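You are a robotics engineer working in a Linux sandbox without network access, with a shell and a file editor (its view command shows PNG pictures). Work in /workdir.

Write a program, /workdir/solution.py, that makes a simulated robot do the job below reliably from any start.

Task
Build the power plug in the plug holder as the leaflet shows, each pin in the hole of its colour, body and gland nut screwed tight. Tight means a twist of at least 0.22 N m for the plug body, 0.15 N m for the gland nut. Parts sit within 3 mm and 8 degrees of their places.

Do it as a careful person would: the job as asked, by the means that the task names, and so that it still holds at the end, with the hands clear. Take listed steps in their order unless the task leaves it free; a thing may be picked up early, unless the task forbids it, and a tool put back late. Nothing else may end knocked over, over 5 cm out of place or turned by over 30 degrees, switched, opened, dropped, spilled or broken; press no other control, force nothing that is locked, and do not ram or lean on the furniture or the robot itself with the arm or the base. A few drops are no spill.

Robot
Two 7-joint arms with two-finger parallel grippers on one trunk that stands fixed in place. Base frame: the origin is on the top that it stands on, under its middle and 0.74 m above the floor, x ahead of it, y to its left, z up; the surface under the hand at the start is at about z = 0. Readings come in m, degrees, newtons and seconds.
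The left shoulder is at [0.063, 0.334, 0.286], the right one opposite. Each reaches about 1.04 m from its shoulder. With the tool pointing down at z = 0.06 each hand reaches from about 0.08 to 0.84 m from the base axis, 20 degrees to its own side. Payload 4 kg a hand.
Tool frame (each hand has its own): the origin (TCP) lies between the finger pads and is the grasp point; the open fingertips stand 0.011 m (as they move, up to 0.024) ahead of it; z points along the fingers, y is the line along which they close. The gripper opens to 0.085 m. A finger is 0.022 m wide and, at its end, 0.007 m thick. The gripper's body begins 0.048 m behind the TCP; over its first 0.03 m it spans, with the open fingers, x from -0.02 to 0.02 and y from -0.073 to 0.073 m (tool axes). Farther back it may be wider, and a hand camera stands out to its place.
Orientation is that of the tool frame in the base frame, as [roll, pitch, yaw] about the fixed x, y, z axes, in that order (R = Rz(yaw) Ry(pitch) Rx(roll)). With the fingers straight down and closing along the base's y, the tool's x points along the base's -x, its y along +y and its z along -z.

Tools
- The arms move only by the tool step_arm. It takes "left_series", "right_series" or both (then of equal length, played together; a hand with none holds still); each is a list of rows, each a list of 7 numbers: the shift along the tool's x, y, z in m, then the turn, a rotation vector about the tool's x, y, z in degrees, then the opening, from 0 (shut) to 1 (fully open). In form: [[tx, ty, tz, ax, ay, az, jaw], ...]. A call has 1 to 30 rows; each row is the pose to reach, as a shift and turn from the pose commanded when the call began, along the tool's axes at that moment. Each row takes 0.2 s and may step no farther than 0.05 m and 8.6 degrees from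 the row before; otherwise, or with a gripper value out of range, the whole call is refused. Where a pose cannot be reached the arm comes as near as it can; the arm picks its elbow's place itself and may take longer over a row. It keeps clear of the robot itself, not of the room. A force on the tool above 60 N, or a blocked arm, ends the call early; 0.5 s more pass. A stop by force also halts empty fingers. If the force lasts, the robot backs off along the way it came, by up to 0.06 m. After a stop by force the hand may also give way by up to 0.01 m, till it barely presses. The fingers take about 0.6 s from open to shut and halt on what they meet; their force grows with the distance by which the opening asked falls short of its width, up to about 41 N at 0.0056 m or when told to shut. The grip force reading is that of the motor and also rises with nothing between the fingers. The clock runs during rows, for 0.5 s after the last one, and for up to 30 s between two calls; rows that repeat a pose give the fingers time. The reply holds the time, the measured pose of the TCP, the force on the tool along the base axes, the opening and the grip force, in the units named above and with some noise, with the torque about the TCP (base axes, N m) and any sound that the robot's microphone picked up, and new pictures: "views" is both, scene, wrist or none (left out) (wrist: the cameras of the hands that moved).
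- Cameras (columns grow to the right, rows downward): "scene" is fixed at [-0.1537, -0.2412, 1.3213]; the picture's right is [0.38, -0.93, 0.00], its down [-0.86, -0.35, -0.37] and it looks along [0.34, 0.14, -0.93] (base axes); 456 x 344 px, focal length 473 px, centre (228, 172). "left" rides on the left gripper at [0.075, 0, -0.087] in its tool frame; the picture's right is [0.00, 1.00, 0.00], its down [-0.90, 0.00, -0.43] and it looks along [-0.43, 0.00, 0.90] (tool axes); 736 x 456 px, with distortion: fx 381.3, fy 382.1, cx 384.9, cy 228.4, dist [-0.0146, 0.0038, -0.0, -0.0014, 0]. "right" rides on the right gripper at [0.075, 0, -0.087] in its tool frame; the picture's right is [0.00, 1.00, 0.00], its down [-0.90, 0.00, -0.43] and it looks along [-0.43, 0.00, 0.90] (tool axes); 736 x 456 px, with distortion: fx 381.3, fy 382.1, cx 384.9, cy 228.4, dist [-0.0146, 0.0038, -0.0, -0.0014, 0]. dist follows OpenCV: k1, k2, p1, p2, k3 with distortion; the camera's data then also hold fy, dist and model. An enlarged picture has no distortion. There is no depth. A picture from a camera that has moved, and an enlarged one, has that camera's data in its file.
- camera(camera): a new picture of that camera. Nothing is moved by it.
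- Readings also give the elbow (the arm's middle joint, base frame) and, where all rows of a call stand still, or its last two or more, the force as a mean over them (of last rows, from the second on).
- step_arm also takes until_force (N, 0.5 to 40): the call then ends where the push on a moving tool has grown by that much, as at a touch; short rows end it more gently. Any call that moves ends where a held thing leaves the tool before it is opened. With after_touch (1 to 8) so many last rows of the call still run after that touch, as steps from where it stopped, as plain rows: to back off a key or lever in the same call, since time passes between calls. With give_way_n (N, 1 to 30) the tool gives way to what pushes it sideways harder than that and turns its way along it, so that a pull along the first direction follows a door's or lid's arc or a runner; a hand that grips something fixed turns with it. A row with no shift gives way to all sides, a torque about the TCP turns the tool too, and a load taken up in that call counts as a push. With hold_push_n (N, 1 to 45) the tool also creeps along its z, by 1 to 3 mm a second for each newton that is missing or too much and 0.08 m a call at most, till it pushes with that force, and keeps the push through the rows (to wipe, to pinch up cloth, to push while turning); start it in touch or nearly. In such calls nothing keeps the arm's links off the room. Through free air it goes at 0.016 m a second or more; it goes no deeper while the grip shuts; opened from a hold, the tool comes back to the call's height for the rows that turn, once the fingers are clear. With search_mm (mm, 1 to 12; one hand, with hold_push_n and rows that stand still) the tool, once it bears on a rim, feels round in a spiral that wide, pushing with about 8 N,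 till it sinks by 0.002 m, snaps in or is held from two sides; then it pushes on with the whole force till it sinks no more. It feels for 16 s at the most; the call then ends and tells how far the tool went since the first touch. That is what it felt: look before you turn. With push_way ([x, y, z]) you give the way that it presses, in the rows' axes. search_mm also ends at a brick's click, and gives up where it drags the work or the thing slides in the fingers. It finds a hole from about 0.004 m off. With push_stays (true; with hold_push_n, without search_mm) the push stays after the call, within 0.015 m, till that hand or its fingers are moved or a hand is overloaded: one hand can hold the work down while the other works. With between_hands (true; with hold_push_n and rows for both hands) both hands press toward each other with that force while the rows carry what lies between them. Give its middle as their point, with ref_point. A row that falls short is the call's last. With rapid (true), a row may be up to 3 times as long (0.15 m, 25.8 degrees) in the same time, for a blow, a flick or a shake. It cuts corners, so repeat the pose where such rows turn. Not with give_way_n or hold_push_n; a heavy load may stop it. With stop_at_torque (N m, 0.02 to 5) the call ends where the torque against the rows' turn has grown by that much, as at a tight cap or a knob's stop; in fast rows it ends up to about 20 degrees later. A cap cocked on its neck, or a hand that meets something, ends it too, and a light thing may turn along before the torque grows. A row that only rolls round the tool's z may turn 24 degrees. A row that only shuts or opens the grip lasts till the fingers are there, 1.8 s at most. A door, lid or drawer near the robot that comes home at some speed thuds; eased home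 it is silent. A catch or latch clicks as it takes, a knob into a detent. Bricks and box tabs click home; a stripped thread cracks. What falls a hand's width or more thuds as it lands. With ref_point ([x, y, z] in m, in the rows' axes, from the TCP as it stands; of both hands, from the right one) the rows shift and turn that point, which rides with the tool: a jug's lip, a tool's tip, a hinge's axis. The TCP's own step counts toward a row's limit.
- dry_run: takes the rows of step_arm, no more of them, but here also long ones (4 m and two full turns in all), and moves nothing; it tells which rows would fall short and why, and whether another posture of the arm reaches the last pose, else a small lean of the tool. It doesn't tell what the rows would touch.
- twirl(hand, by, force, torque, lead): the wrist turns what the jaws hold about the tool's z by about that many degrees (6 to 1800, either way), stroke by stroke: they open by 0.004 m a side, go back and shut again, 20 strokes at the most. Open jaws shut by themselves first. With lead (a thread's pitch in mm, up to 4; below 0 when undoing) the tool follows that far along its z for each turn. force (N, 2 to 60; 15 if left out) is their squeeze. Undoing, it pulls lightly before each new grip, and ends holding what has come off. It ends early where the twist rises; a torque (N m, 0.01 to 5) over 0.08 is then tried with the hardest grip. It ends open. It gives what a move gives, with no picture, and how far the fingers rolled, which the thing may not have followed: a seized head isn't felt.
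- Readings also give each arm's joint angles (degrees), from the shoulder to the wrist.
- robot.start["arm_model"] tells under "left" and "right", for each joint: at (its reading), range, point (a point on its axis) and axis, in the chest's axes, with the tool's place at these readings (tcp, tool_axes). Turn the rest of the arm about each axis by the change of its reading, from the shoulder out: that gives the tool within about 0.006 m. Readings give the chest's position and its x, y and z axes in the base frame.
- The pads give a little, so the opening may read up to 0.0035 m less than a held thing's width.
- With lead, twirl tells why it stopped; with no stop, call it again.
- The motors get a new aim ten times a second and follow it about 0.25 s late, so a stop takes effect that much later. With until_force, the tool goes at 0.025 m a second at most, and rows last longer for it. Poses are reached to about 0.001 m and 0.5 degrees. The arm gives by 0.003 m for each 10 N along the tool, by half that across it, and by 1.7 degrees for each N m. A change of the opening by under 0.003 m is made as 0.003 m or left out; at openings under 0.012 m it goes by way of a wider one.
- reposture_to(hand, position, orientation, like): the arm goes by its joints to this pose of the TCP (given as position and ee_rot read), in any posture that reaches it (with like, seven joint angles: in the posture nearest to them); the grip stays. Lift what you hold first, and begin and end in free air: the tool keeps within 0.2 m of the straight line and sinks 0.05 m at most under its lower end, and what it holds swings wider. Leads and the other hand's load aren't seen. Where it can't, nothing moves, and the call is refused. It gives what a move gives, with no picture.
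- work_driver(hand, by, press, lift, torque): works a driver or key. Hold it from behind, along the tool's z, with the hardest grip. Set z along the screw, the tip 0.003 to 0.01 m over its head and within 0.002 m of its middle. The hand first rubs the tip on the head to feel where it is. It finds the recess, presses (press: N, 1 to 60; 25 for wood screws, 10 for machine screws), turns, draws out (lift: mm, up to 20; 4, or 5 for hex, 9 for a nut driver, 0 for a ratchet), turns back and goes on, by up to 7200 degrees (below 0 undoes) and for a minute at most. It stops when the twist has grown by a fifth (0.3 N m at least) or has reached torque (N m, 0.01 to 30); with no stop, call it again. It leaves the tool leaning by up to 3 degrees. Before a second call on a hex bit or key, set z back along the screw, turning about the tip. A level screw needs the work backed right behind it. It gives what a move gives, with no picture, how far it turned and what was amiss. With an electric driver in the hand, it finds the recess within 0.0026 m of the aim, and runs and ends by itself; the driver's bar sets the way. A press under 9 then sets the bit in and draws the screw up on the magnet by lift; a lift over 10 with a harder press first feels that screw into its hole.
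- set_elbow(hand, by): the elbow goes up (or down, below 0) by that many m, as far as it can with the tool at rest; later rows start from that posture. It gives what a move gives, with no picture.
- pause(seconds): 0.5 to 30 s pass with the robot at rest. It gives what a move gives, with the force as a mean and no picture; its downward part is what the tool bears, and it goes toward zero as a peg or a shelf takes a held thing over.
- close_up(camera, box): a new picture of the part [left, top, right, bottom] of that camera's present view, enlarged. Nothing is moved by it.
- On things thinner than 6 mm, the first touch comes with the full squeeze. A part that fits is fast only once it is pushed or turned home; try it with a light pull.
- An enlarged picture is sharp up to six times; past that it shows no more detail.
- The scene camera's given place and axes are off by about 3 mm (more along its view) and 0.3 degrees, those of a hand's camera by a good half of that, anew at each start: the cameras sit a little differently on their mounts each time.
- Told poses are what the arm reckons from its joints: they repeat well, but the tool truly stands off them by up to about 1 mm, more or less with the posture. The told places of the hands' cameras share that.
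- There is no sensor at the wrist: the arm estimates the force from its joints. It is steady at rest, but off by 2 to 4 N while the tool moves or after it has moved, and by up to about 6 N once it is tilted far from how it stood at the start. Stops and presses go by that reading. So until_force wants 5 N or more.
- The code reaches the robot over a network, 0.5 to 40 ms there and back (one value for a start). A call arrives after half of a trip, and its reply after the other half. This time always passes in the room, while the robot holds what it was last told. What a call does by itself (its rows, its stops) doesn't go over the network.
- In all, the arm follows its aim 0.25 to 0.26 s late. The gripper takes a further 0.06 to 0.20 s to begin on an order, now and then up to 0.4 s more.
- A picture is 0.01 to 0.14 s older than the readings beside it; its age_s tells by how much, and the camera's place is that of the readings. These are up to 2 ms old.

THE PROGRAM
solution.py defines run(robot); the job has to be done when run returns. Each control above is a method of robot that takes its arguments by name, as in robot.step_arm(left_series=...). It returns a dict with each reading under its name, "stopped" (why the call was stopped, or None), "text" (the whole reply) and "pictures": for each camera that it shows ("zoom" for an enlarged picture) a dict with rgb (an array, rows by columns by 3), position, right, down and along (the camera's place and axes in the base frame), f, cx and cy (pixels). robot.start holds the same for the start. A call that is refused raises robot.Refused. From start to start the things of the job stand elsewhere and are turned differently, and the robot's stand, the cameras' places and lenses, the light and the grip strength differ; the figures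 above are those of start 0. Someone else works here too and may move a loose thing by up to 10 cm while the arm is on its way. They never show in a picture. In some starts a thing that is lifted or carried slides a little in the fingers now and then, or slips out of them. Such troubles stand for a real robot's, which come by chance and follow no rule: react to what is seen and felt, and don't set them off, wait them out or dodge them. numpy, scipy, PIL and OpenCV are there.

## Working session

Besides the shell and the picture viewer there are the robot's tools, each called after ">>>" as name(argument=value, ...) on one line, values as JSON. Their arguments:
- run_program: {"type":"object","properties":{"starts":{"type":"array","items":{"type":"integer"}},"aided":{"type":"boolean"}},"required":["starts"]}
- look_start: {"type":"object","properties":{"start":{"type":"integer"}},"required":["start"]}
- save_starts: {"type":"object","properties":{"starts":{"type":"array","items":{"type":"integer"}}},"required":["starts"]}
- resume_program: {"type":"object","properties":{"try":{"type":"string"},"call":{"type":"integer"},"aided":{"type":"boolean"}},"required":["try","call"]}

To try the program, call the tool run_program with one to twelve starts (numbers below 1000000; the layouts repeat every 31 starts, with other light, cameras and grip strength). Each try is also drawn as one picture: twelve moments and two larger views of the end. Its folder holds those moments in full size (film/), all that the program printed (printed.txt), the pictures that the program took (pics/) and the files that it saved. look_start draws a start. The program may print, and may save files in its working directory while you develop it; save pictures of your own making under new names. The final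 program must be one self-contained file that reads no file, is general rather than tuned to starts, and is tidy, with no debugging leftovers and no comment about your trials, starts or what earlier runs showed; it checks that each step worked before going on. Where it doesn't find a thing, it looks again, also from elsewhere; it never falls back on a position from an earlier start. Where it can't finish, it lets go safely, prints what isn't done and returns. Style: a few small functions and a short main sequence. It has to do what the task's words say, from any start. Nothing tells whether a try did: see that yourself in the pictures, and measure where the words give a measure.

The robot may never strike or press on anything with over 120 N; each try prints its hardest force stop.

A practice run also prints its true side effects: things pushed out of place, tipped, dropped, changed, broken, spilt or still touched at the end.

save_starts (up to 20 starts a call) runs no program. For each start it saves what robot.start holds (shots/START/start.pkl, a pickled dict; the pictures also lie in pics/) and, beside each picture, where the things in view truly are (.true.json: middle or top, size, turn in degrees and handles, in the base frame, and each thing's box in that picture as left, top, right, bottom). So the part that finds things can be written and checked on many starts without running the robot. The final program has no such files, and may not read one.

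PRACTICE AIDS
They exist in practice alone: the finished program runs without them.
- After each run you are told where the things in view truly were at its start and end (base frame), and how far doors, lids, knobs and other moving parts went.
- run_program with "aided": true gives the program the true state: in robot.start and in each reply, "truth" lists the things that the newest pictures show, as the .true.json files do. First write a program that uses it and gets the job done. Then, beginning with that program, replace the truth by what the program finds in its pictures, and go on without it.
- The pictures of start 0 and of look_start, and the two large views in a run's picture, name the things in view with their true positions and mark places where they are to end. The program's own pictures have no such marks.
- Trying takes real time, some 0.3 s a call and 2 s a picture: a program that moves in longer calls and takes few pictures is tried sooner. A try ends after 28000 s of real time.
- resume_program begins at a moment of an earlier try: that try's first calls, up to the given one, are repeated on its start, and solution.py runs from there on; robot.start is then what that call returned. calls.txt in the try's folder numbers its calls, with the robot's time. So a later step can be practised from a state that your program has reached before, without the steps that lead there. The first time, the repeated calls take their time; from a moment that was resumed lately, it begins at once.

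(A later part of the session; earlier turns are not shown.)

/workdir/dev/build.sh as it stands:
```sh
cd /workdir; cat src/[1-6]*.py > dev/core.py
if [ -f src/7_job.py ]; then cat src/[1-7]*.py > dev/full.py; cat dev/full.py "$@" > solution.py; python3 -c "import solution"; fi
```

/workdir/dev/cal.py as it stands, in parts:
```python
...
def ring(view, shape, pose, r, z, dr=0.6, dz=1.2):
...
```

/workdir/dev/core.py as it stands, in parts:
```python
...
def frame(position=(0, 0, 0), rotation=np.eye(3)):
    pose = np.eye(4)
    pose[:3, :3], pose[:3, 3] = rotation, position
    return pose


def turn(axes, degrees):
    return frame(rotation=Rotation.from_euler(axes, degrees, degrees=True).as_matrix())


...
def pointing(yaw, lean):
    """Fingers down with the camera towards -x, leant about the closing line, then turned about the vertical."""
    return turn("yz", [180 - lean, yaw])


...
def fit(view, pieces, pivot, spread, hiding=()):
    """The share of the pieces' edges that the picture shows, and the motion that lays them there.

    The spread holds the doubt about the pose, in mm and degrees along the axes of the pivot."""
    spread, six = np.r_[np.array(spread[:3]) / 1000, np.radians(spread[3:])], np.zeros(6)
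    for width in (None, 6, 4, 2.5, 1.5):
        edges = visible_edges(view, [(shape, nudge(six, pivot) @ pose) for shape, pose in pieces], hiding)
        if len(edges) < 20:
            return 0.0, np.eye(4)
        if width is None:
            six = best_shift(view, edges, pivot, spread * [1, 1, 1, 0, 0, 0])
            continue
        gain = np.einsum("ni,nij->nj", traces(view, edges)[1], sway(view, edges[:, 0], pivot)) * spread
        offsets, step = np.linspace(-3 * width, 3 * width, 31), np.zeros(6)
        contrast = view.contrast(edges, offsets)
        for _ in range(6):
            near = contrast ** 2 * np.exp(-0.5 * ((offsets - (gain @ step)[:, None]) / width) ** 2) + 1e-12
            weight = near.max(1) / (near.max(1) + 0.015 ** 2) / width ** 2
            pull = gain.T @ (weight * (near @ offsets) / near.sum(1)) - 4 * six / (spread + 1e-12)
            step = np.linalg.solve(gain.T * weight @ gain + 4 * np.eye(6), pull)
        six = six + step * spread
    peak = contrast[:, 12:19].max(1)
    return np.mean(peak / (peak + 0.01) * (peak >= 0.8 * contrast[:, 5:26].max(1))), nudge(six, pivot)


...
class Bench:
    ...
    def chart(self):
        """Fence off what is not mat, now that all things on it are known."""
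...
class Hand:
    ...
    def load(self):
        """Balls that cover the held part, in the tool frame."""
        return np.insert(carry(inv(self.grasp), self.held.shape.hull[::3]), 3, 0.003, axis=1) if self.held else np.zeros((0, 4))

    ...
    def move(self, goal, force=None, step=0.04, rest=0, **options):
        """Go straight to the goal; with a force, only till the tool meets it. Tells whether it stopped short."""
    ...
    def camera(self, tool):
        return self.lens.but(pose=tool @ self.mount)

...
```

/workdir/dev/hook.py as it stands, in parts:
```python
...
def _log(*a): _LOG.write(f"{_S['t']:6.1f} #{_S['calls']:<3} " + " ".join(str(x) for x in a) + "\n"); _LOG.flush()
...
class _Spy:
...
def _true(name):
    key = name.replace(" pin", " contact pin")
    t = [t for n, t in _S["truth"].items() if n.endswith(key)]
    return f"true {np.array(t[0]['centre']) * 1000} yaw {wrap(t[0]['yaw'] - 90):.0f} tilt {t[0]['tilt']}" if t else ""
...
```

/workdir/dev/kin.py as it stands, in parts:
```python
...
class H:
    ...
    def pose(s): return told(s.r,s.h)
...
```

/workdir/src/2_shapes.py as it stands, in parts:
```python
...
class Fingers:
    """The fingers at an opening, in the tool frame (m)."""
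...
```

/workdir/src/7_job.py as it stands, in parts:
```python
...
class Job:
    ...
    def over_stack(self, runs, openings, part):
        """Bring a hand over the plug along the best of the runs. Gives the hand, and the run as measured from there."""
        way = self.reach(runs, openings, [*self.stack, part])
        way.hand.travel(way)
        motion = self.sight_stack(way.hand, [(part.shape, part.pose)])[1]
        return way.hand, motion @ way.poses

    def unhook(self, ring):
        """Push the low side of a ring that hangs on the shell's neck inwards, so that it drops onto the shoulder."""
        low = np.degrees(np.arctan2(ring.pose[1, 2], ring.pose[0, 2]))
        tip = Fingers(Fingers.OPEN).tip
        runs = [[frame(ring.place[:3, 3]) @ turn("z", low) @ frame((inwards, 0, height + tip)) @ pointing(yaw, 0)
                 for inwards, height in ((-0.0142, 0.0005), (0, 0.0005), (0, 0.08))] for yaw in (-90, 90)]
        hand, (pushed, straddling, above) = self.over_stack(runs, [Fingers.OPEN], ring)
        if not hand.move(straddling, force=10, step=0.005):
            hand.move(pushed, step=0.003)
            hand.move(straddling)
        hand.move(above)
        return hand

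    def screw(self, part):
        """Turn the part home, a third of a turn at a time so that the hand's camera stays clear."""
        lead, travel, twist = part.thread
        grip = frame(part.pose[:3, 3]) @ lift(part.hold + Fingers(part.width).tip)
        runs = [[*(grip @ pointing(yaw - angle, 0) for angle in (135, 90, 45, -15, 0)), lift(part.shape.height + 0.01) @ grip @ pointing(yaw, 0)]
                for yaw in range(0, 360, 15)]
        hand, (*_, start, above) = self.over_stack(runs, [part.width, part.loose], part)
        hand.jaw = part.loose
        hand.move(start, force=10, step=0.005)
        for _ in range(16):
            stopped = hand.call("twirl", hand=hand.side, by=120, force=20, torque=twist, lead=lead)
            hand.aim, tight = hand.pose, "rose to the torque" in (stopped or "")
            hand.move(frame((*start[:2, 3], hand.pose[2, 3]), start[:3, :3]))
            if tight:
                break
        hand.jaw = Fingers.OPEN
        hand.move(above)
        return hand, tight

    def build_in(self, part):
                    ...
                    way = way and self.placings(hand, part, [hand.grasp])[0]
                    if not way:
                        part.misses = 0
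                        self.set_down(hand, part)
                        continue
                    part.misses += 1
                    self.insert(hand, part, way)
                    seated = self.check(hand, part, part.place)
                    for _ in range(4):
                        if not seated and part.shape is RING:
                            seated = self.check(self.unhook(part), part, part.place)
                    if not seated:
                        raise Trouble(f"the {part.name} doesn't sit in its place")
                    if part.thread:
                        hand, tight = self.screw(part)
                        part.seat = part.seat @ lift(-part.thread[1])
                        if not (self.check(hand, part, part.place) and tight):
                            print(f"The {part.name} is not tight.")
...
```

View /workdir/dev/a.png

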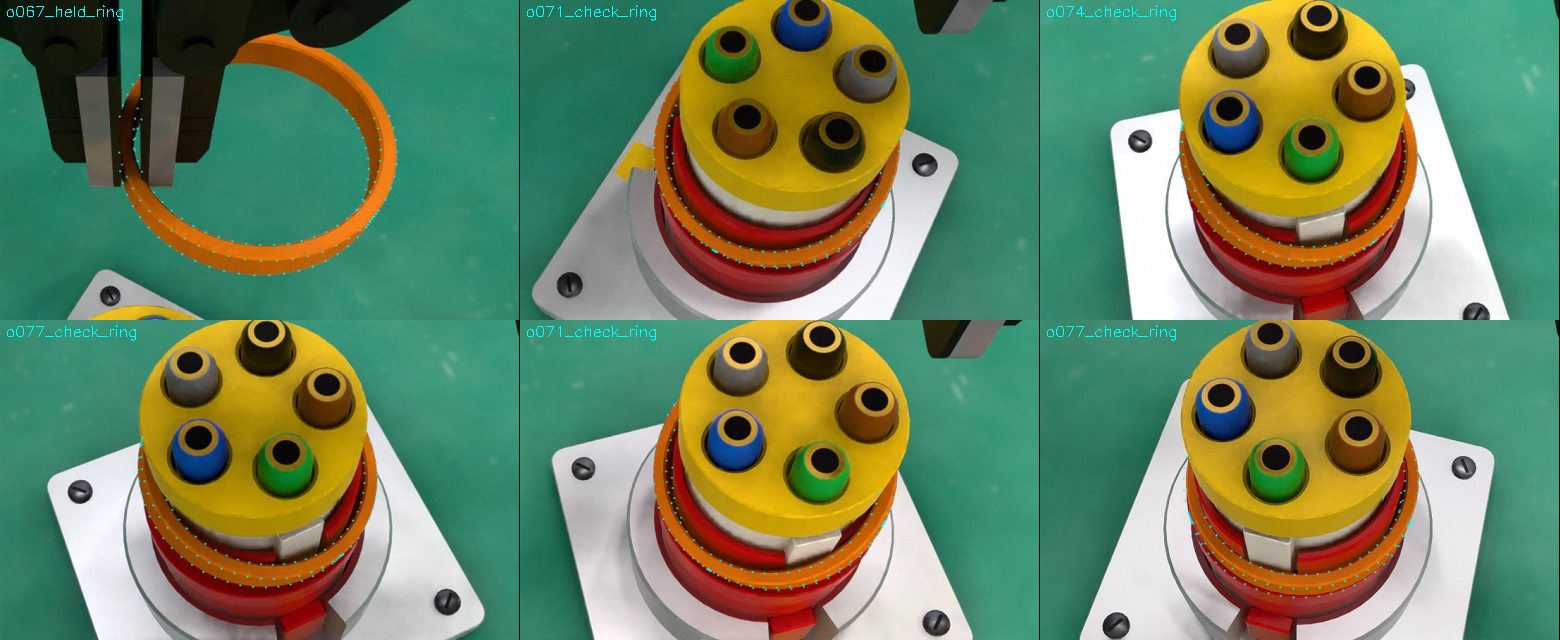

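```bash
cd /workdir; for n in 013 014 015 016 017 018 019 020 021 022 023 024 025 026; do d=runs/${n}_start0; echo "== $n"; awk '/^def run/{f=1} f' $d/solution.py | grep -v "^$" | grep -n -i -A7 "ring" | cut -c1-190 | head -14; done | head -120
```

```text
== 013
25:    p=truth(None,'ring'); p=frame(p[:3,3]); R.goto(lift(0.2)@p@pointing(180,0)); R.move(lift(0.06)@p@pointing(180,0))
26:    p=locate(R,'ring',RING,p)
27-    G=frame(p[:3,3])@lift(0.0015)@pointing(180,0)@lift(-Fingers(0.059).tip)
28-    R.move(G,step=0.01)
29-    for w in (0.066,0.062,0.058,0.054):
30:        R.grip(w); R.show(f'w {w}'); v=R.look(carry(p,RING.hull*1.2)); overlay(f'ring_{w}',v,[(RING,p)],R.fingers)
31-    R.grip(0.085); R.show('open')
32-    pickle.dump((holder,[p for _,p in stack],L.mount,R.mount),open('state.pkl','wb'))
== 014
7:    held=R.pose@inv(g); v=R.look(carry(held,RING.hull*1.2)); overlay('ring_up',v,[(RING,held)],R.fingers)
8-    g=turn('z',180)@g
9-    R.goto(lift(0.07)@holder@seat@g); R.show('carried')
10:    g,holder=line_up(R,'ring',RING,g,stack,holder,seat,0.055)
11-    for z in (0.02,0.012,0.002):
12-        R.move(lift(z)@holder@seat@g,until_force=8); R.show(f'in {z}')
13:        held=R.pose@inv(g); v=R.look(carry(held,RING.hull*1.2)); overlay(f'ring_{z}',v,[(RING,held)],R.fingers+[(s,holder@p) for s,p in stack])
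14-    R.grip(0.075); R.move(lift(0.06)@R.aim)
15:    stack.append((RING,check(R,'ring',RING,stack,holder,seat)))
16-    R.move(lift(0.08)@R.aim); R.goto(frame([0.33,-0.5,0.35])@pointing(0,0))
17-    # body: turn it on the mat
18-    p=frame([0.317,0.335,0.0294])@turn('z',155)@turn('y',90)@lift(-0.0395)
19-    c=carry(p,[0,0,0.028]); L.jaw=1
20-    L.goto(frame(c+[0,0,0.12])@pointing(155,0)); L.move(frame(c+[0,0,0.07])@pointing(155,0))
== 015
7:    held=R.pose@inv(g); v=R.look(carry(held,RING.hull*1.2)); overlay('ring_up',v,[(RING,held)],R.fingers)
8-    g=turn('z',180)@g
9-    R.goto(lift(0.07)@holder@seat@g); R.show('carried')
10:    g,holder=line_up(R,'ring',RING,g,stack,holder,seat,0.055)
11-    for z in (0.02,0.012,0.002):
12-        R.move(lift(z)@holder@seat@g,until_force=8); R.show(f'in {z}')
13:        held=R.pose@inv(g); v=R.look(carry(held,RING.hull*1.2)); overlay(f'ring_{z}',v,[(RING,held)],R.fingers+[(s,holder@p) for s,p in stack])
14-    R.grip(0.075); R.move(lift(0.06)@R.aim)
15:    stack.append((RING,check(R,'ring',RING,stack,holder,seat)))
16-    R.move(lift(0.08)@R.aim); R.goto(frame([0.33,-0.5,0.35])@pointing(0,0))
17-    # body: turn it on the mat
18-    p=frame([0.317,0.335,0.0294])@turn('z',155)@turn('y',90)@lift(-0.0395)
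19-    c=carry(p,[0,0,0.028]); L.jaw=1
20-    L.goto(frame(c+[0,0,0.12])@pointing(155,0)); L.move(frame(c+[0,0,0.07])@pointing(155,0))
== 016
8:        held=R.pose@inv(g); v=R.look(carry(held,RING.hull*1.2)); overlay(f'ring_{w}',v,[(RING,held)],R.fingers); R.show('up')
9-        R.move(low,step=0.004); R.grip(0.066)
== 017
14:        held=R.pose@inv(g); v=R.look(carry(held,RING.hull*1.2)); overlay(f'ring_{w}',v,[(RING,held)],R.fingers); R.show('up')
15-        R.move(low,step=0.004); R.grip(0.066)
16-    R.move(lift(0.02)@base); R.grip(0.016); wall=frame([0,0.0278,tips[0.011]+0.0015-base[2,3]])@base
17-    R.move(lift(0.015)@wall); R.move(wall,step=0.005); R.grip(0); R.show('wall'); g=inv(p)@R.pose
18-    R.move(lift(0.012)@wall,step=0.004)
19:    held=R.pose@inv(g); v=R.look(carry(held,RING.hull*1.2)); overlay(f'ring_wall',v,[(RING,held)],R.fingers); R.show('up')
== 018
8:    g,holder=line_up(R,'ring',RING,g,stack,holder,seat,0.06)
9-    R.move(lift(0.047)@holder@seat@g,until_force=6); R.show('in')
10:    held=R.pose@inv(g); v=R.look(carry(held,RING.hull*1.2)); overlay(f'ring_in',v,[(RING,held)],R.fingers+[(s,holder@p) for s,p in stack])
11-    R.grip(0.016); R.move(lift(0.03)@R.aim); R.grip(0.0535)
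12-    top=lambda z: frame(holder[:3,3])@lift(z+Fingers(0.0535).tip)@pointing(180,0)
13:    R.move(top(0.125)); check(R,'ring',RING,stack,holder,seat)
14-    R.move(top(0.08)); R.move(top(0.058),until_force=10); R.show('pushed'); print(R.pose[2,3]-Fingers(R.opening).tip-holder[2,3]); print([k for k in R.r])
15:    R.move(top(0.125)); check(R,'ring',RING,stack,holder,seat)
16-    R.move(lift(0.08)@R.aim); R.goto(frame([0.33,-0.5,0.35])@pointing(0,0))
17-    L.jaw=1
18-    c=np.array([0.317,0.335,0.03])
19-    L.goto(frame(c+[0,0,0.15])@pointing(155,0)); L.move(frame(c+[0,0,0.07])@pointing(155,0))
20:    print([t for t in robot.camera(camera='left')['truth'] if 'body' in t['name'] or 'ring' in t['name']])
== 019
9:            v=R.look(carry(p,RING.hull*1.2)); overlay(f'ring_{w}_{z}',v,[(RING,p)],R.fingers); R.show(f'{w} {z}')
10-        R.move(low,step=0.004); R.grip(0.07)
== 020
5:    v=R.look(np.vstack([carry(held,RING.hull),carry(holder@lift(.035),RING.hull*1.3)])); below=[(s,holder@p) for s,p in stack]
6:    m,sc=fit(v,[(RING,held)],R.pose,[1.5,0.5,1.5,0.3,2,.01],R.fingers+below); held=m@held; print('ring',six(inv(R.pose)@held),sc)
7:    m2,sc=fit(v,below[:1],holder,[2,2,0.7,0.2,0.2,1],R.fingers+[(RING,held)]+below[1:]); holder=m2@holder; print('holder',six(holder),sc); below=[(s,holder@p) for s,p in stack]
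8-    for k,nm in ((1,'shell'),(2,'carrier'),(8,'retainer')):
9:        m2,sc=fit(v,below[k:k+1],below[k][1],[1,1,0.1,0.1,0.1,1],R.fingers+[(RING,held)]+below[:k]+below[k+1:]); below[k]=(below[k][0],m2@below[k][1]); print(nm,six(inv(holder)@below[k][1]
10:    overlay('r',v,below+[(RING,held)],R.fingers)
11-    x=(inv(R.pose)@held)[0,3]; c=below[1][1][:3,3]
12-    goal=frame([c[0],c[1],0.1294])@pointing(180,0)@frame([-x,-0.02655,0]); print(six(goal),six(R.pose))
13-    R.move(lift(0.004)@goal); settle(R,goal)
14:    R.grip(0.014); R.move(lift(0.03)@R.aim); tell(R,'ring','shell')
== 021
9:    R.grip(0.014); R.move(lift(0.03)@R.aim); tell(R,'ring')
10-TRIALS=[(1.0,0),(2.0,0),(0,0),(0,0)]
11-BASE=18
== 022
7:        v=R.look(carry(holder@lift(.07),RING.hull*1.3)); overlay(n,v,below[8:],R.fingers); R.show(n); print('tip z',(R.pose[2,3]-Fingers(R.opening).tip)*1000-0.8); tell(R,'ring')
8-    R.move(top(0,110)); R.move(top(0,88)); R.move(top(-3.4,88),hold=1); snap('side')
9-    R.move(top(-3.4,78),until_force=5,step=0.002); snap('touch')
10-    R.move(frame([0,0.002,0])@R.aim,step=0.001,hold_push_n=4); R.aim=R.pose; snap('drag')
11-    R.move(frame([0,0.002,0])@R.aim,step=0.001,hold_push_n=4); R.aim=R.pose; snap('drag2')
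== 023
7:        R.show(n); print('tip z',(R.pose[2,3]-Fingers(R.opening).tip)*1000-0.8); print([(t['centre'],t['tilt']) for t in robot.camera(camera='right')['truth'] if 'ring' in t['name']])
8-    R.move(top(0,110)); R.move(top(0,88)); R.grip(W); snap('side')
9-    for f in (8,16,28):
10-        R.move(top(0,68),until_force=f,step=0.002); snap(f)
11:    v=R.look(carry(holder@lift(.07),RING.hull*1.3)); overlay('n',v,below[8:],R.fingers)
== 024
1:def run(robot): ring_trial(robot,0.003,0,0.085)
== 025
== 026
5:        p,high,holder=ring_state(R,holder,stack)
6-        if tilt(p)<4: break
7-        stroke(R,holder,high)
```

```bash
cd /workdir; for n in 013 014 015 016 017 019 023; do echo "== $n"; grep -v "^\[{" runs/${n}_start0/printed.txt | cut -c1-170 | tail -12; done; awk '/^def run/{f=1} f' runs/019_start0/solution.py | cut -c1-200| head -12; grep -A12 "^def stroke" runs/026_start0/solution.py | cut -c1-200; ls runs/013_start0/*ring* runs/016_start0/*ring* runs/019_start0/*ring*
```

```text
== 013
held retainer [-0.03  0.3   0.87 -0.03 -0.78 -0.05] 0.83
stack [ 0.33  0.04  0.15  0.05 -0.34 -0.07] 0.56
   stopped: stopped in row 1 (left hand): the force on the tool changed by as much as was asked; the commanded pose now lies on the row's line, as far along as the tool g
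  in 208.9 p [241.4 124.  109.4] err [ 0. -0.  0.  0. -0. -0.] F [1.0, -1.3, 2.1] T [0.27, 0.18, 0.04] w 0.0484 40.7 
depth [ 0.32  0.03 -1.28 -0.23 -0.03  0.02]
check retainer [-0.07  0.01 -0.88 -0.03  0.87 -0.32] 0.53 0.76
locate ring [-2.9   0.17  0.17 -0.01  0.03  0.88] 0.91
  w 0.066 235.4 p [105.9  29.   21.1] err [-0.2   0.17 -0.44 -0.1   0.2  -0.1 ] F [0.1, 0.0, 0.9] T [-0.18, -0.08, 0.02] w 0.066 0.1 
  w 0.062 237.5 p [105.9  29.   21.1] err [-0.2   0.17 -0.44 -0.1   0.2  -0.1 ] F [0.1, 0.0, 0.8] T [-0.17, -0.09, 0.0] w 0.062 0.1 
  w 0.058 239.5 p [105.9  29.   21.1] err [-0.2   0.17 -0.44 -0.1   0.2  -0.1 ] F [-0.1, 0.0, 1.2] T [-0.18, -0.12, 0.03] w 0.0581 0.3 
  w 0.054 242.3 p [106.   29.1  20.7] err [-0.1   0.07 -0.04  0.    0.2  -0.1 ] F [0.0, -0.5, 1.1] T [-0.03, -0.08, -0.01] w 0.0548 0.2 
  open 244.7 p [106.   29.2  20.7] err [-0.1  -0.03 -0.04  0.    0.2  -0.1 ] F [-0.1, -0.4, 0.7] T [-0.06, -0.07, -0.03] w 0.0851 0.1 
== 014
  File "solution.py", line 469, in run
    held=R.pose@inv(g); v=R.look(carry(held,RING.hull*1.2)); overlay('ring_up',v,[(RING,held)],R.fingers)
                          ~~~~~~^^^^^^^^^^^^^^^^^^^^^^^^^^^
  File "solution.py", line 403, in look
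    z=s.robot.close_up(camera=s.h,box=box)
           ~~~~~~~~~~~~^^
Refused: the box must be [left, top, right, bottom]
== 015
  grip 245.5 p [106.6  28.9  20.8] err [ 0. -0.  0. -0.  0.  0.] F [-0.7, -1.4, 0.0] T [0.16, -0.07, 0.02] w 0.0576 0.1 
  up 246.9 p [105.8  28.5 150.5] err [-0.8  0.4  0.3  0.1  0.   0. ] F [-0.1, -1.0, 0.5] T [0.03, 0.1, -0.09] w 0.0572 0.1 
  carried 249.8 p [241.  125.3 148.2] err [ 0.1  -0.26  0.11 -0.17 -0.06  0.08] F [-0.7, -1.8, 1.4] T [0.2, -0.06, 0.13] w 0.0572 0.0 
held ring [ 0.81 -0.67 -0.86  0.16  1.34 -0.  ] 0.17
stack [ 2.51 -0.18  0.77  0.11  0.31 -0.  ] 0.68
  in 0.02 254.2 p [237.1 124.7  97.6] err [-0.03 -0.01  0.64 -0.2   0.06  0.07] F [0.9, -0.3, 2.2] T [-0.01, -0.15, 0.02] w 0.0572 0.0 
  in 0.012 256.2 p [237.3 124.7  90.1] err [ 0.17 -0.    0.13 -0.2   0.06  0.07] F [1.5, -0.7, 1.3] T [0.02, 0.31, 0.12] w 0.0572 0.1 
  in 0.002 258.2 p [237.2 124.7  79.8] err [ 0.07 -0.    0.43 -0.2   0.06  0.07] F [1.1, 0.5, 0.8] T [-0.09, 0.3, 0.16] w 0.0572 0.1 
check ring [-0.04 -0.21 -7.93 -0.24  0.69 -0.38] 0.58 0.44
body [-0.04  4.57  0.02 -0.   -0.    1.57] 0.06080141625326475
  body 280.7 p [326.9 334.8  34.6] err [-0.48  0.13 -0.18  0.1   0.1   0.1 ] F [1.0, -1.8, 0.3] T [0.22, 0.01, -0.01] w 0.0 32.8 
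== 016
  up 248.4 p [105.8  29.2  33.1] err [-0.8  -0.3   0.08 -0.    0.    0.  ] F [-0.3, -1.5, -0.5] T [0.21, 0.03, 0.03] w 0.0572 0.0 
  grip 252.7 p [106.4  28.8  22.1] err [-0.2   0.1  -0.63 -0.    0.1   0.  ] F [0.6, -1.0, 1.4] T [0.17, 0.3, 0.04] w 0.0568 0.1 
  up 254.9 p [106.2  29.3  33.3] err [-0.4  -0.4   0.17 -0.    0.1   0.  ] F [-0.9, -0.2, 0.7] T [0.06, -0.16, -0.07] w 0.0568 0.7 
  grip 259.3 p [106.5  29.4  21.4] err [-0.1  -0.5   0.38 -0.    0.1   0.  ] F [1.7, 0.2, 1.3] T [-0.08, 0.38, 0.08] w 0.0548 0.4 
  up 261.7 p [105.9  29.4  33.6] err [-0.7  -0.5   0.18 -0.    0.1   0.  ] F [2.8, -1.4, -0.6] T [0.2, 0.6, -0.01] w 0.0548 0.0 
  grip 268.1 p [106.3  29.3  22. ] err [-0.3  -0.4   0.08  0.4   0.    0.1 ] F [1.5, -0.4, 1.3] T [0.03, 0.24, -0.04] w 0.0539 4.4 
   stopped: stopped in row 1 (right hand): the held thing left the tool; the commanded pose is now the measured one
  up 269.7 p [106.4  29.2  24.2] err [-0.  -0.  -0.1  0.   0.  -0. ] F [1.5, -1.1, 0.7] T [0.07, 0.25, -0.06] w 0.0519 1.8 
  grip 273.6 p [106.4  28.9  22.6] err [-0.2   0.    0.05 -0.1   0.2   0.1 ] F [-0.3, -0.8, 1.6] T [-0.01, 0.06, 0.08] w 0.0504 1.3 
  up 275.8 p [106.3  28.7  34.8] err [-0.3   0.2  -0.15 -0.1   0.2   0.1 ] F [1.3, 0.2, -0.8] T [-0.17, 0.25, -0.14] w 0.0499 0.1 
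  grip 281.0 p [106.7  29.   23.4] err [ 0.1  -0.1   0.09 -0.1   0.2   0.1 ] F [0.0, -1.4, 3.9] T [0.12, 0.1, 0.09] w 0.0451 1.5 
  up 283.2 p [106.2  29.   35.7] err [-0.4  -0.1  -0.21 -0.1   0.2   0.1 ] F [0.2, -0.5, -0.8] T [0.11, 0.14, -0.02] w 0.0449 0.0 
== 017
  grip 275.0 p [106.8  29.2  20.8] err [ 0.2  -0.3   0.07  0.1  -0.    0.1 ] F [0.2, -0.1, 1.7] T [-0.08, 0.13, 0.0] w 0.0572 0.9 
  up 277.2 p [106.5  29.2  32.5] err [-0.1  -0.3   0.37  0.1  -0.    0.1 ] F [0.1, -2.2, -1.4] T [0.14, 0.14, -0.06] w 0.0568 0.0 
  grip 281.6 p [106.5  29.7  20.8] err [-0.1  -0.8   0.26  0.   -0.    0.1 ] F [-0.6, -0.5, 1.6] T [0.19, -0.01, -0.02] w 0.0563 0.3 
  up 283.8 p [106.4  29.   32.6] err [-0.2  -0.1   0.46  0.   -0.    0.1 ] F [-0.8, -1.6, -1.7] T [0.34, -0.08, -0.08] w 0.0561 0.1 
  grip 289.3 p [106.2  29.1  21.1] err [-0.4  -0.2   0.24  0.1   0.1   0.2 ] F [0.6, -0.7, 0.9] T [0.0, -0.01, -0.13] w 0.0548 0.4 
  up 291.7 p [106.6  28.8  33.3] err [0.   0.1  0.04 0.1  0.1  0.2 ] F [0.5, 0.1, -1.3] T [0.0, -0.01, 0.07] w 0.0543 0.0 
  grip 297.4 p [106.6  29.   21.9] err [-0.   -0.1  -0.29  0.   -0.1   0.3 ] F [2.4, -0.7, 1.4] T [-0.11, 0.29, -0.13] w 0.0508 0.8 
  up 299.6 p [106.7  29.3  33.7] err [ 0.1  -0.4  -0.09  0.   -0.1   0.3 ] F [-0.7, -1.5, -1.0] T [0.17, -0.09, -0.11] w 0.0537 0.0 
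  grip 305.1 p [106.8  28.9  21.9] err [ 0.2  -0.    0.27  0.2   0.    0.3 ] F [0.2, 0.0, 2.6] T [-0.23, -0.03, 0.03] w 0.0508 0.8 
  up 307.3 p [106.5  29.2  33.9] err [-0.1  -0.3   0.27  0.2   0.    0.3 ] F [0.3, -2.4, -1.3] T [0.15, -0.02, 0.19] w 0.0499 0.1 
  wall 316.0 p [106.7  56.6  26.5] err [0.1 0.1 0.  0.2 0.  0.3] F [1.6, 0.6, 1.4] T [-0.1, 0.06, 0.13] w 0.0048 38.3 
  up 318.4 p [106.8  57.2  38.1] err [ 0.2 -0.5  0.4  0.2  0.   0.3] F [0.8, -1.3, -3.1] T [0.02, 0.06, 0.12] w 0.0048 37.7 
== 019
  0.052 0 248.2 p [106.1  29.6  21.8] err [-0.5  -0.7   0.26 -0.1  -0.    0.  ] F [-0.6, -2.2, 0.4] T [0.19, 0.02, -0.02] w 0.0508 0.5 
  0.052 0.002 250.1 p [106.3  29.6  23.9] err [-0.3  -0.7   0.16 -0.1  -0.    0.  ] F [-0.1, -2.1, 0.7] T [0.18, 0.13, 0.05] w 0.0508 0.9 
  0.052 0.005 252.2 p [106.   29.7  27.3] err [-0.6  -0.8  -0.24 -0.1  -0.    0.  ] F [0.2, -1.1, 1.5] T [0.04, 0.2, 0.04] w 0.0513 0.4 
  0.052 0.012 254.6 p [105.9  29.   33.7] err [-0.7  -0.1   0.37 -0.1  -0.    0.  ] F [-0.2, -1.1, -0.3] T [0.09, 0.05, 0.06] w 0.0504 0.1 
  0.042 0 261.9 p [106.3  29.1  23.6] err [-0.3  -0.2   0.12 -0.1  -0.    0.  ] F [-0.3, 1.7, 2.1] T [-0.27, -0.06, 0.0] w 0.0431 1.1 
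  0.042 0.002 263.8 p [106.3  29.1  25.7] err [-0.3  -0.2   0.02 -0.1  -0.    0.  ] F [0.2, 0.7, 1.1] T [-0.17, -0.04, 0.01] w 0.0431 1.2 
  0.042 0.005 265.8 p [106.4  29.5  30.4] err [-0.2  -0.6  -1.68 -0.    0.    0.  ] F [0.4, -2.4, 5.1] T [0.15, 0.05, 0.03] w 0.0425 0.1 
  0.042 0.012 268.3 p [106.2  28.7  35.4] err [-0.4   0.2   0.32 -0.1  -0.    0.  ] F [1.3, -1.2, -1.1] T [0.14, 0.2, -0.04] w 0.0425 0.0 
  0.0 0 276.3 p [106.   29.2  26.6] err [-0.6  -0.3  -0.96  0.2   0.    0.  ] F [0.2, -2.5, 2.3] T [0.26, 0.1, 0.07] w 0.0268 40.7 
  0.0 0.002 278.1 p [106.1  29.2  27.6] err [-0.5  -0.3   0.04  0.1   0.    0.  ] F [0.1, -2.3, -0.3] T [0.2, 0.01, 0.01] w 0.0268 40.1 
  0.0 0.005 280.2 p [106.1  29.2  30.1] err [-0.5  -0.3   0.54  0.1   0.    0.  ] F [-0.8, -1.4, -0.2] T [0.12, -0.15, -0.06] w 0.0268 40.5 
  0.0 0.012 282.6 p [105.9  28.9  38. ] err [-0.7   0.   -0.36  0.1   0.    0.  ] F [-0.6, 0.6, 0.7] T [-0.21, -0.09, -0.1] w 0.0268 41.0 
== 023
tip z 88.07268088659734
[([0.24, 0.123, 0.071], 17)]
   stopped: hand): the force on the tool changed by as muc
  8 334.6 p [237.2 125.9 102.1] err [-0.  0.  0. -0. -0. -0.] F [1.6, -1.1, 2.6] T [0.32, 0.29, -0.01] w 0.0495 0.8 
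tip z 80.37268088659735
[([0.24, 0.123, 0.075], 6)]
  16 336.6 p [237.5 127.1  95.5] err [ 0.3  -2.5  -5.77  0.3   0.2   0.4 ] F [-0.4, 3.9, 11.3] T [0.17, 0.04, -0.11] w 0.0508 4.1 
tip z 74.00858560106175
[([0.24, 0.123, 0.071], 14)]
  28 337.4 p [237.4 127.1  95.4] err [ 0.2  -2.5  -5.67  0.3   0.2   0.4 ] F [-0.5, 4.0, 11.5] T [0.13, 0.03, -0.09] w 0.0508 4.0 
tip z 73.90858560106176
[([0.24, 0.123, 0.071], 14)]
def run(robot):
    L=H(robot,'left'); R=H(robot,'right'); L.mount=LM; R.mount=RM
    p=frame([0.1061,0.0292,0]); base=R.aim
    for w in (0.052,0.042,0.0):
        R.move(lift(Fingers(max(w,.02)).tip+0.0016-base[2,3])@base)
        R.jaw=w/0.085; R.move(R.aim,hold=2); low=R.aim
        for z in (0,0.002,0.005,0.012):
            R.move(lift(z)@low,step=0.002)
            v=R.look(carry(p,RING.hull*1.2)); overlay(f'ring_{w}_{z}',v,[(RING,p)],R.fingers); R.show(f'{w} {z}')
        R.move(low,step=0.004); R.grip(0.07)
def stroke(R,holder,high,r=0.0283,z0=0.057,z1=0.070):
    W=0.075; R.grip(W); yaw=heading(R.pose)+180; yaw=np.degrees(np.arctan2(R.pose[1,1],R.pose[0,1]))-90; yaw+=wrap(high-90-yaw,180)
    u=np.array([np.cos(np.radians(high)),np.sin(np.radians(high)),0])
    at=lambda r,z: frame(holder[:3,3]+u*(W/2-r))@lift(z+Fingers(W).tip)@pointing(yaw,0)
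    R.move(at(W/2,0.125)); R.move(at(0.034,z0),step=0.02); R.move(at(r,z0),step=0.003); R.show('in'); say(R.robot,R.h,'ring')
    R.move(at(r,(z0+z1)/2),step=0.002); R.show('half'); say(R.robot,R.h,'ring')
    R.move(at(r,z1),step=0.002); R.show('up'); say(R.robot,R.h,'ring')
    R.move(at(W/2,z1),step=0.004); say(R.robot,R.h,'ring'); R.move(at(W/2,0.125))
def run(robot):
    R=H(robot,'right'); R.mount=RM; R.grip(0.075)
    holder=frame([0.2378,0.1252,0.0009])@turn('z',180); stack=full_stack()
    for k in range(2):
        p,high,holder=ring_state(R,holder,stack)
runs/013_start0/o14_ring.png
runs/013_start0/o15_ring_0.066.png
runs/013_start0/o16_ring_0.062.png
runs/013_start0/o17_ring_0.058.png
runs/013_start0/o18_ring_0.054.png
runs/016_start0/o01_ring_0.0573.png
runs/016_start0/o02_ring_0.056.png
runs/016_start0/o03_ring_0.0545.png
runs/016_start0/o04_ring_0.053.png
runs/016_start0/o05_ring_0.05.png
runs/016_start0/o06_ring_0.045.png
runs/019_start0/o01_ring_0.052_0.png
runs/019_start0/o02_ring_0.052_0.002.png
runs/019_start0/o03_ring_0.052_0.005.png
runs/019_start0/o04_ring_0.052_0.012.png
runs/019_start0/o05_ring_0.042_0.png
runs/019_start0/o06_ring_0.042_0.002.png
runs/019_start0/o07_ring_0.042_0.005.png
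runs/019_start0/o08_ring_0.042_0.012.png
runs/019_start0/o09_ring_0.0_0.png
runs/019_start0/o10_ring_0.0_0.002.png
runs/019_start0/o11_ring_0.0_0.005.png
runs/019_start0/o12_ring_0.0_0.012.png
```

```bash
cd /workdir; cat >> dev/hook.py <<'E'
import os as _os
def _dump(job):
    _os.makedirs("st", exist_ok=True)
    keep = lambda o, names: {n: getattr(o, n) for n in names if hasattr(o, n)}
    _pk.dump(dict(things={t.name: keep(t, ("pose", "seat", "last_seen", "fell", "upset")) for t in job.bench.things}, stack=[t.name for t in job.stack],
                  bench=keep(job.bench, ("floor", "seen", "mat")),
                  hands=[{**keep(h, ("aim", "jaw", "mount", "mount_score", "parked", "grasp")), "held": h.held and h.held.name} for h in job.hands],
                  start={k: v for k, v in job.hands[0].robot.start.items() if k in ("arm_model", "chest position")},
                  pictures={s: {**p, "rgb": np.zeros(p["rgb"].shape[:2], bool)[:, :, None]} for s, p in job.hands[0].robot.start["pictures"].items()}),
             _gz.open(f"st/{_S['calls']}.pkl", "wb"))
import gzip as _gz
def _before(name):
    old = getattr(Job, name)
    def new(self, *a, **k):
        _dump(self); _log("STATE", name, *[x.name for x in a if hasattr(x, "name")]); return old(self, *a, **k)
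    setattr(Job, name, new)
for _n in ("build_in", "unhook"): _before(_n)
def _restore(robot, path):
    d = _pk.load(_gz.open("/workdir/runs/" + path)); spy = _Spy(robot); spy.start = {**robot.start, **d["start"], "pictures": d["pictures"]}
    job = Job(spy); by = {t.name: t for t in job.bench.things}
    for n, v in d["things"].items(): vars(by[n]).update(v)
    job.stack = [by[n] for n in d["stack"]]; vars(job.bench).update(d["bench"]); job.bench.chart()
    for h, v in zip(job.hands, d["hands"]): vars(h).update(v); h.held = by.get(v["held"])
    return job, by
def _say(hand, *names):
    hand.robot.camera(camera=hand.side)
    return " | ".join(n + " " + _true(n)[5:] for n in names)
E
sh dev/build.sh dev/hook.py
```

```text
(no output)
```

```bash
cd /workdir; python3 - <<'E'
p='src/7_job.py'; s=open(p).read()
a=s.index('    def unhook'); b=s.index('    def screw')
s=s[:a]+'''    def unhook(self, ring):
        """Stroke the low side of a ring that hangs on the shell's neck upwards, so that it comes level and drops."""
        low = np.degrees(np.arctan2(ring.pose[1, 2], ring.pose[0, 2]))
        half, tip = Fingers.OPEN / 2, Fingers(Fingers.OPEN).tip
        path = [(0.0278, 0.0005), (0.0278, 0.013), (half, 0.013), (half, 0.0005), (half, 0.08)]
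        runs = [[frame(ring.place[:3, 3]) @ turn("z", low) @ frame((radius - half, 0, height + tip)) @ pointing(yaw, 0)
                 for radius, height in path] for yaw in (-90, 90)]
        hand, (pressed, raised, away, beside, above) = self.over_stack(runs, [Fingers.OPEN], ring)
        if not hand.move(beside, force=10, step=0.005):
            hand.move(pressed, step=0.003)
            hand.move(raised, step=0.002)
            hand.move(away, step=0.004)
        hand.move(above)
        return hand

'''+s[b:]
s=s.replace('''            for _ in range(4):
                        if not seated''','''            for _ in range(6):
                        if not seated''')
open(p,'w').write(s)
E
sh dev/build.sh dev/hook.py
```

```text
(no output)
```

>>> run_program(starts=[2,3,4], aided=true)

```text
start 2: the program ran to its end; ended at 1099 s after 567 calls; force stops 0; side effects: none; picture: runs/039_start2/film.png
truly, at the start (base frame, m): plug shell middle [0.249, 0.016, 0.032], turned -4.0 degrees; contact carrier middle [0.184, 0.487, 0.015], turned -26.0 degrees; pin retainer middle [0.361, 0.124, 0.006], turned 26.0 degrees; sealing ring middle [0.384, 0.225, 0.004], turned -89.0 degrees; clamping cage middle [0.073, -0.097, 0.012], turned -73.0 degrees; cable grommet middle [0.172, -0.263, 0.013], turned -119.0 degrees; plug body middle [0.432, 0.351, 0.03], turned -79.0 degrees; gland nut middle [0.124, 0.045, 0.017], turned 103.0 degrees; leaflet middle [0.582, 0.054, 0.133], turned -76.0 degrees; parts carton middle [0.605, -0.34, 0.075], turned -92.0 degrees; parts carton middle [0.605, 0.46, 0.075], turned -87.0 degrees
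truly, at the end (base frame, m): plug shell middle [0.238, 0.125, 0.042], turned -90.0 degrees; contact carrier middle [0.238, 0.124, 0.069], turned -90.0 degrees; blue contact pin middle [0.235, 0.138, 0.063], turned -145.0 degrees; pin retainer middle [0.239, 0.124, 0.092], turned -18.0 degrees; sealing ring middle [0.239, 0.125, 0.061], turned -98.0 degrees; clamping cage middle [0.24, 0.124, 0.141], turned -25.0 degrees; cable grommet middle [0.24, 0.124, 0.149], turned -104.0 degrees; plug body middle [0.24, 0.125, 0.104], turned 10.0 degrees; gland nut middle [0.24, 0.125, 0.15], turned -71.0 degrees
No look at [0.16, 0.42]: reposture_to was refused: it found no way there; nothing moved.
Trying again: the blue pin slipped out of the fingers.
Trying again: the blue pin slipped out of the fingers.
Trying again: no clear route for the left arm.
Trying again: no clear route for the left arm.
Trying again: reposture_to was refused: it found no way there; nothing moved.
Trying again: reposture_to was refused: it found no way there; nothing moved.
Trying again: reposture_to was refused: it found no way there; nothing moved.
Trying again: reposture_to was refused: it found no way there; nothing moved.
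Trying again: reposture_to was refused: it found no way there; nothing moved.
Trying again: reposture_to was refused: it found no way there; nothing moved.
Trying again: reposture_to was refused: it found no way there; nothing moved.
Trying again: no clear route for the right arm.
Trying again: reposture_to was refused: it found no way there; nothing moved.

start 3: the program ran to its end; ended at 712 s after 424 calls; force stops 0; side effects: none; picture: runs/039_start3/film.png
truly, at the start (base frame, m): plug shell middle [0.251, 0.223, 0.032], turned -50.0 degrees; contact carrier middle [0.157, 0.333, 0.015], turned -112.0 degrees; green contact pin middle [0.28, -0.298, 0.049], turned -90.0 degrees; brown contact pin middle [0.28, -0.184, 0.048], turned -90.0 degrees; grey contact pin middle [0.28, -0.222, 0.048], turned -90.0 degrees; blue contact pin middle [0.28, -0.26, 0.048], turned -90.0 degrees; pin retainer middle [0.426, 0.318, 0.006], turned -40.0 degrees; sealing ring middle [0.367, -0.114, 0.004], turned -168.0 degrees; clamping cage middle [0.442, -0.299, 0.012], turned -3.0 degrees; cable grommet middle [0.331, -0.364, 0.013], turned -4.0 degrees; plug body middle [0.451, 0.018, 0.03], turned -27.0 degrees; gland nut middle [0.197, -0.314, 0.017], turned 58.0 degrees; parts carton middle [0.655, -0.39, 0.075], turned -92.0 degrees; leaflet middle [0.646, -0.008, 0.133], turned -98.0 degrees
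truly, at the end (base frame, m): plug shell middle [0.288, 0.075, 0.042], turned -92.0 degrees; contact carrier middle [0.288, 0.075, 0.069], turned -91.0 degrees; green contact pin middle [0.274, 0.075, 0.062], turned -76.0 degrees; brown contact pin middle [0.284, 0.061, 0.063], turned -61.0 degrees; grey contact pin middle [0.301, 0.083, 0.063], turned -62.0 degrees; blue contact pin middle [0.285, 0.089, 0.063], turned -47.0 degrees; sealing ring middle [0.289, 0.074, 0.061], turned -114.0 degrees; clamping cage middle [0.289, 0.075, 0.141], turned 35.0 degrees; cable grommet middle [0.538, -0.39, 0.017], turned 62.0 degrees; plug body middle [0.29, 0.075, 0.104], turned 81.0 degrees; gland nut middle [0.197, -0.314, 0.017], turned 58.0 degrees
No look at [0.16, 0.42]: reposture_to was refused: it found no way there; nothing moved.
Trying again: reposture_to was refused: it found no way there; nothing moved.
Trying again: the plug doesn't show in the holder.
Trying again: the body didn't go in.
Trying again: the grommet slipped out of the fingers.
Trying again: there is no room to take the grommet.
Trying again: there is no room to take the grommet.
Trying again: there is no room to take the grommet.
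Trying again: there is no room to take the grommet.
Trying again: there is no room to take the grommet.
Trying again: there is no room to take the grommet.
Trying again: there is no room to take the grommet.
Trying again: there is no room to take the grommet.
Trying again: there is no room to take the grommet.
Trying again: there is no room to take the grommet.
Trying again: there is no room to take the grommet.
Trying again: there is no room to take the grommet.
Trying again: there is no room to take the grommet.
Not done: grommet, nut, because the grommet could not be built in.

start 4: the program ran to its end; ended at 915 s after 498 calls; force stops 0; side effects: none; picture: runs/039_start4/film.png
truly, at the start (base frame, m): plug shell middle [0.205, 0.136, 0.032], turned -136.0 degrees; contact carrier middle [0.332, 0.267, 0.015], turned 47.0 degrees; green contact pin middle [0.23, -0.148, 0.049], turned -90.0 degrees; brown contact pin middle [0.23, -0.034, 0.048], turned -90.0 degrees; black contact pin middle [0.23, -0.186, 0.048], turned -90.0 degrees; grey contact pin middle [0.23, -0.072, 0.048], turned -90.0 degrees; blue contact pin middle [0.23, -0.11, 0.048], turned -90.0 degrees; pin retainer middle [0.292, 0.533, 0.006], turned -12.0 degrees; sealing ring middle [0.064, 0.2, 0.004], turned 56.0 degrees; clamping cage middle [0.363, 0.126, 0.012], turned 116.0 degrees; cable grommet middle [0.07, -0.124, 0.013], turned -74.0 degrees; plug body middle [0.174, 0.356, 0.03], turned 158.0 degrees; gland nut middle [0.351, -0.171, 0.017], turned -167.0 degrees; leaflet middle [0.581, 0.175, 0.133], turned -82.0 degrees; parts carton middle [0.605, -0.24, 0.075], turned -92.0 degrees; parts carton middle [0.605, 0.56, 0.075], turned -87.0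 degrees
truly, at the end (base frame, m): plug shell middle [0.238, 0.225, 0.042], turned -92.0 degrees; contact carrier middle [0.238, 0.225, 0.069], turned -91.0 degrees; green contact pin middle [0.224, 0.225, 0.062], turned -31.0 degrees; brown contact pin middle [0.234, 0.211, 0.063], turned -79.0 degrees; black contact pin middle [0.251, 0.216, 0.063], turned -16.0 degrees; grey contact pin middle [0.252, 0.234, 0.063], turned -63.0 degrees; blue contact pin middle [0.235, 0.239, 0.063], turned -62.0 degrees; pin retainer middle [0.239, 0.225, 0.092], turned -91.0 degrees; sealing ring middle [0.239, 0.225, 0.061], turned 53.0 degrees; cable grommet middle [0.24, 0.225, 0.149], turned -31.0 degrees; plug body middle [0.24, 0.225, 0.104], turned -24.0 degrees; gland nut middle [0.24, 0.225, 0.15], turned 48.0 degrees
No look at [0.16, 0.42]: reposture_to was refused: it found no way there; nothing moved.
Trying again: the shell didn't go in.
Trying again: the shell didn't go in.
Trying again: reposture_to was refused: it found no way there; nothing moved.
Trying again: reposture_to was refused: it found no way there; nothing moved.
Trying again: reposture_to was refused: it found no way there; nothing moved.
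Trying again: reposture_to was refused: it found no way there; nothing moved.
Trying again: no clear route for the right arm.
Trying again: the cage didn't go in.
```

```bash
cd /workdir; grep -h "REFUSED" runs/039*/log.txt | sed 's/\.0\([],]\)/\1/g' | cut -c1-230; grep -h "check ring" runs/039*/log.txt | sed 's/o[0-9]* \[[^]]*\] \[[^]]*\]//' | cut -c1-150; grep -h -B1 -A3 "slipped out" runs/039*/log.txt | grep -v PRINT | cut -c1-200
```

```text
  64.3 #21  REFUSED right from [68.9, 27, 0.6, 61.7, -24.2, 100.5, 109.3] [0.1102, 0.1395, 0.3888] to [79, 46, 7, 28, -16, 83, 23] [0.165, 0.39, 0.389] other [50, -26, -45, 49, 77, 115, -32]
 467.0 #253 REFUSED left from [45.5, 27.4, 4.4, 88.9, 120.2, -28.7, -38.6] [0.4864, -0.2231, 0.328] to [62, 29, 7, 88, 89, 18, -14] [0.545, -0.241, 0.378] other [49, -26, -45, 48, 76, 115, -32]
 499.9 #271 REFUSED left from [26.8, 25.7, -12.4, 107.3, 156.6, -59, 123.9] [0.2726, 0.0155, 0.1783] to [-18, 34, 11, 101, 148, -101, -19] [0.338, 0.294, 0.254] other [49, -26, -45, 48, 76, 115, -32]
 682.0 #379 REFUSED right from [43.4, 3.9, -33.5, 46, -2.4, 46.2, -48.3] [0.1979, 0.2162, 0.882] to [54, 15, -20, 61, -42, 12, -66] [0.262, 0.348, 0.812] other [50, -26, -45, 49, 77, 116, -33]
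 705.6 #393 REFUSED right from [61.6, -0.2, 6.5, 111.1, 63.9, 14.4, 23.3] [0.4374, 0.0912, 0.4555] to [34, 0, 3, 113, 91, -30, -0] [0.436, 0.082, 0.478] other [50, -26, -45, 49, 77, 115, -33]
 705.6 #393 REFUSED right from [61.6, -0.2, 6.5, 111.1, 63.9, 14.4, 23.3] [0.4374, 0.0912, 0.4555] to [33, 16, 4, 123, 85, -25, 5] [0.443, 0.036, 0.243] other [50, -26, -45, 49, 77, 115, -33]
 708.0 #394 REFUSED right from [62.8, -2.5, 7.3, 102.2, 38.7, 21.9, 49.8] [0.4366, 0.0917, 0.5154] to [47, 12, 4, 98, 69, -15, 20] [0.506, 0.182, 0.51] other [50, -26, -45, 49, 77, 115, -33]
 710.1 #395 REFUSED right from [63.4, -1.4, 7.8, 75.4, 19.5, 44.9, 71.9] [0.4369, 0.0921, 0.6555] to [44, 10, 7, 99, 57, -6, 15] [0.574, 0.095, 0.518] other [50, -26, -45, 49, 77, 115, -33]
 718.6 #397 REFUSED right from [62.8, 0.1, 4.9, 79.4, -18.8, 12.2, 61.3] [0.3693, 0.2068, 0.7582] to [65, 0, 5, 83, -58, -19, 51] [0.431, 0.145, 0.834] other [50, -26, -45, 49, 77, 115, -33]
  66.2 #20  REFUSED right from [68.9, 26.9, 0.5, 61.8, -24.1, 100.3, 109] [0.1105, 0.1402, 0.3885] to [79, 46, 7, 28, -16, 83, 23] [0.165, 0.39, 0.389] other [50, -26, -45, 49, 77, 116, -32]
 467.7 #303 REFUSED left from [34.5, -0.1, 4.3, 64.5, 28.4, 52.6, -17.8] [0.5912, 0.1554, 0.7287] to [18, 0, 5, 76, 65, 5, -18] [0.657, 0.21, 0.842] other [50, -27, -45, 49, 76, 115, -32]
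  68.2 #22  REFUSED right from [69.1, 27, 1.3, 61.7, -24.7, 100.6, 109.4] [0.1108, 0.1401, 0.3887] to [79, 46, 7, 28, -16, 83, 23] [0.165, 0.39, 0.389] other [50, -27, -45, 49, 77, 115, -33]
 532.0 #329 REFUSED right from [36.7, 19.7, -34.3, 131.6, 80.9, 29.2, 70.5] [0.3167, 0.0024, 0.1561] to [30, 27, -17, 130, 87, -15, 25] [0.289, 0.05, 0.12] other [35, -33, -31, 49, 53, 103, -26]
 532.0 #329 REFUSED right from [36.7, 19.7, -34.3, 131.6, 80.9, 29.2, 70.5] [0.3167, 0.0024, 0.1561] to [30, 30, -17, 120, 97, -20, 18] [0.33, 0.116, 0.147] other [35, -33, -31, 49, 53, 103, -26]
 532.0 #329 REFUSED right from [36.7, 19.7, -34.3, 131.6, 80.9, 29.2, 70.5] [0.3167, 0.0024, 0.1561] to [33, 30, -24, 115, 96, -7, 32] [0.34, 0.16, 0.17] other [35, -33, -31, 49, 53, 103, -26]
 534.8 #330 REFUSED right from [27.3, 11.3, -42.4, 125.8, 55.3, 31.9, 97.9] [0.3169, 0.0026, 0.2168] to [37, 23, -27, 113, 82, -9, 54] [0.29, 0.225, 0.267] other [35, -33, -31, 49, 53, 103, -26]
 604.0 #341 check ring False  [-0.  -0.4  9.1 12.8 -6.6 45.9] true [240. 126.  71.] yaw 170 tilt 17 [0.8s]
 618.1 #352 check ring True  [ 0.4 -0.7  0.8  1.4 -1.8  0. ] true [240. 125.  61.] yaw 171 tilt 0 [0.8s]
 377.1 #250 check ring False  [   0.3   -0.5    8.7  -15.   -15.4 -177.5] true [290.  74.  71.] yaw 164 tilt 16 [0.8s]
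 391.5 #261 check ring False  [  0.3   0.3   7.3   4.5 -10.   44.9] true [291.  75.  68.] yaw 162 tilt 10 [0.8s]
 405.0 #272 check ring True  [ 0.2  0.3  0.2 -0.6  1.5 -0. ] true [289.  74.  61.] yaw 161 tilt 0 [0.8s]
 460.9 #286 check ring False  [  0.3  -0.2   8.7  -4.4 -14.9 -44.5] true [241. 224.  71.] yaw -33 tilt 14 [0.9s]
 476.6 #297 check ring True  [-0.7 -0.4  1.8 -0.7  3.6  0. ] true [240. 225.  68.] yaw -32 tilt 11 [0.9s]
 353.0 #194    reposture_to STOP stopped (left hand): the held thing left the tool [ 0.5 -0.8  0.5] z 0.2182 []
 353.0 #194 insert TROUBLE the blue pin slipped out of the fingers 
 359.0 #198 search 1 blue pin [263.  12.   7.] tilt 90;  [[0.7, -0.7, -0.5], [-1.0, -0.2, 0.7]] [0.3s]
 359.0 #198 plan blue pin left lean 0 yaw 88 cost 1.13 at [264.35  41.22  26.2 ] [3.7s]
 370.5 #201 sight blue pin True o53 [0.82, 0.31] [ 0.1 -0.7 -0.4 -0.3 -3.3 -0. ] [264.1  11.4   6.6] yaw 88.4 tilt 87 true [264.  11.   5.] yaw -97 tilt 86 [0.1s]
--
 408.8 #224 sight blue pin True o56 [0.74] [ 0.1  0.   0.   0.  -1.8 -0. ] [338.4 -58.5   6.7] yaw 32.2 tilt 89 true [338. -59.   5.] yaw 165 tilt 86 [0.1s]
 429.3 #236 search 1 blue pin [328. -40.   7.] tilt 90;  [[0.7, -0.7, -0.5], [-1.0, -0.2, 0.7]] [0.3s]
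 429.3 #236 plan blue pin left lean -30 yaw 47 cost 1.05 at [352.12 -13.71  28.46] [0.6s]
 443.3 #243 sight blue pin True o58 [0.8, 0.31] [-0.1 -1.6  0.2  0.1  0.6 -0. ] [329.2 -40.6   6.8] yaw 46.8 tilt 91 true [329. -41.   5.] yaw -77 tilt 86 [0.1s]
--
 700.7 #416    reposture_to STOP stopped (right hand): the held thing left the tool [ 1.1  1.5 -1.1] z 0.22 []
 700.7 #416 insert TROUBLE the grommet slipped out of the fingers 
 705.3 #420 search 1 grommet [ 625. -238.   12.] tilt 0;  [[1.1, -0.5, -2.0], [-0.2, -2.8, -0.6]] [0.3s]
 705.3 #420 plan TROUBLE there is no room to take the grommet 
```

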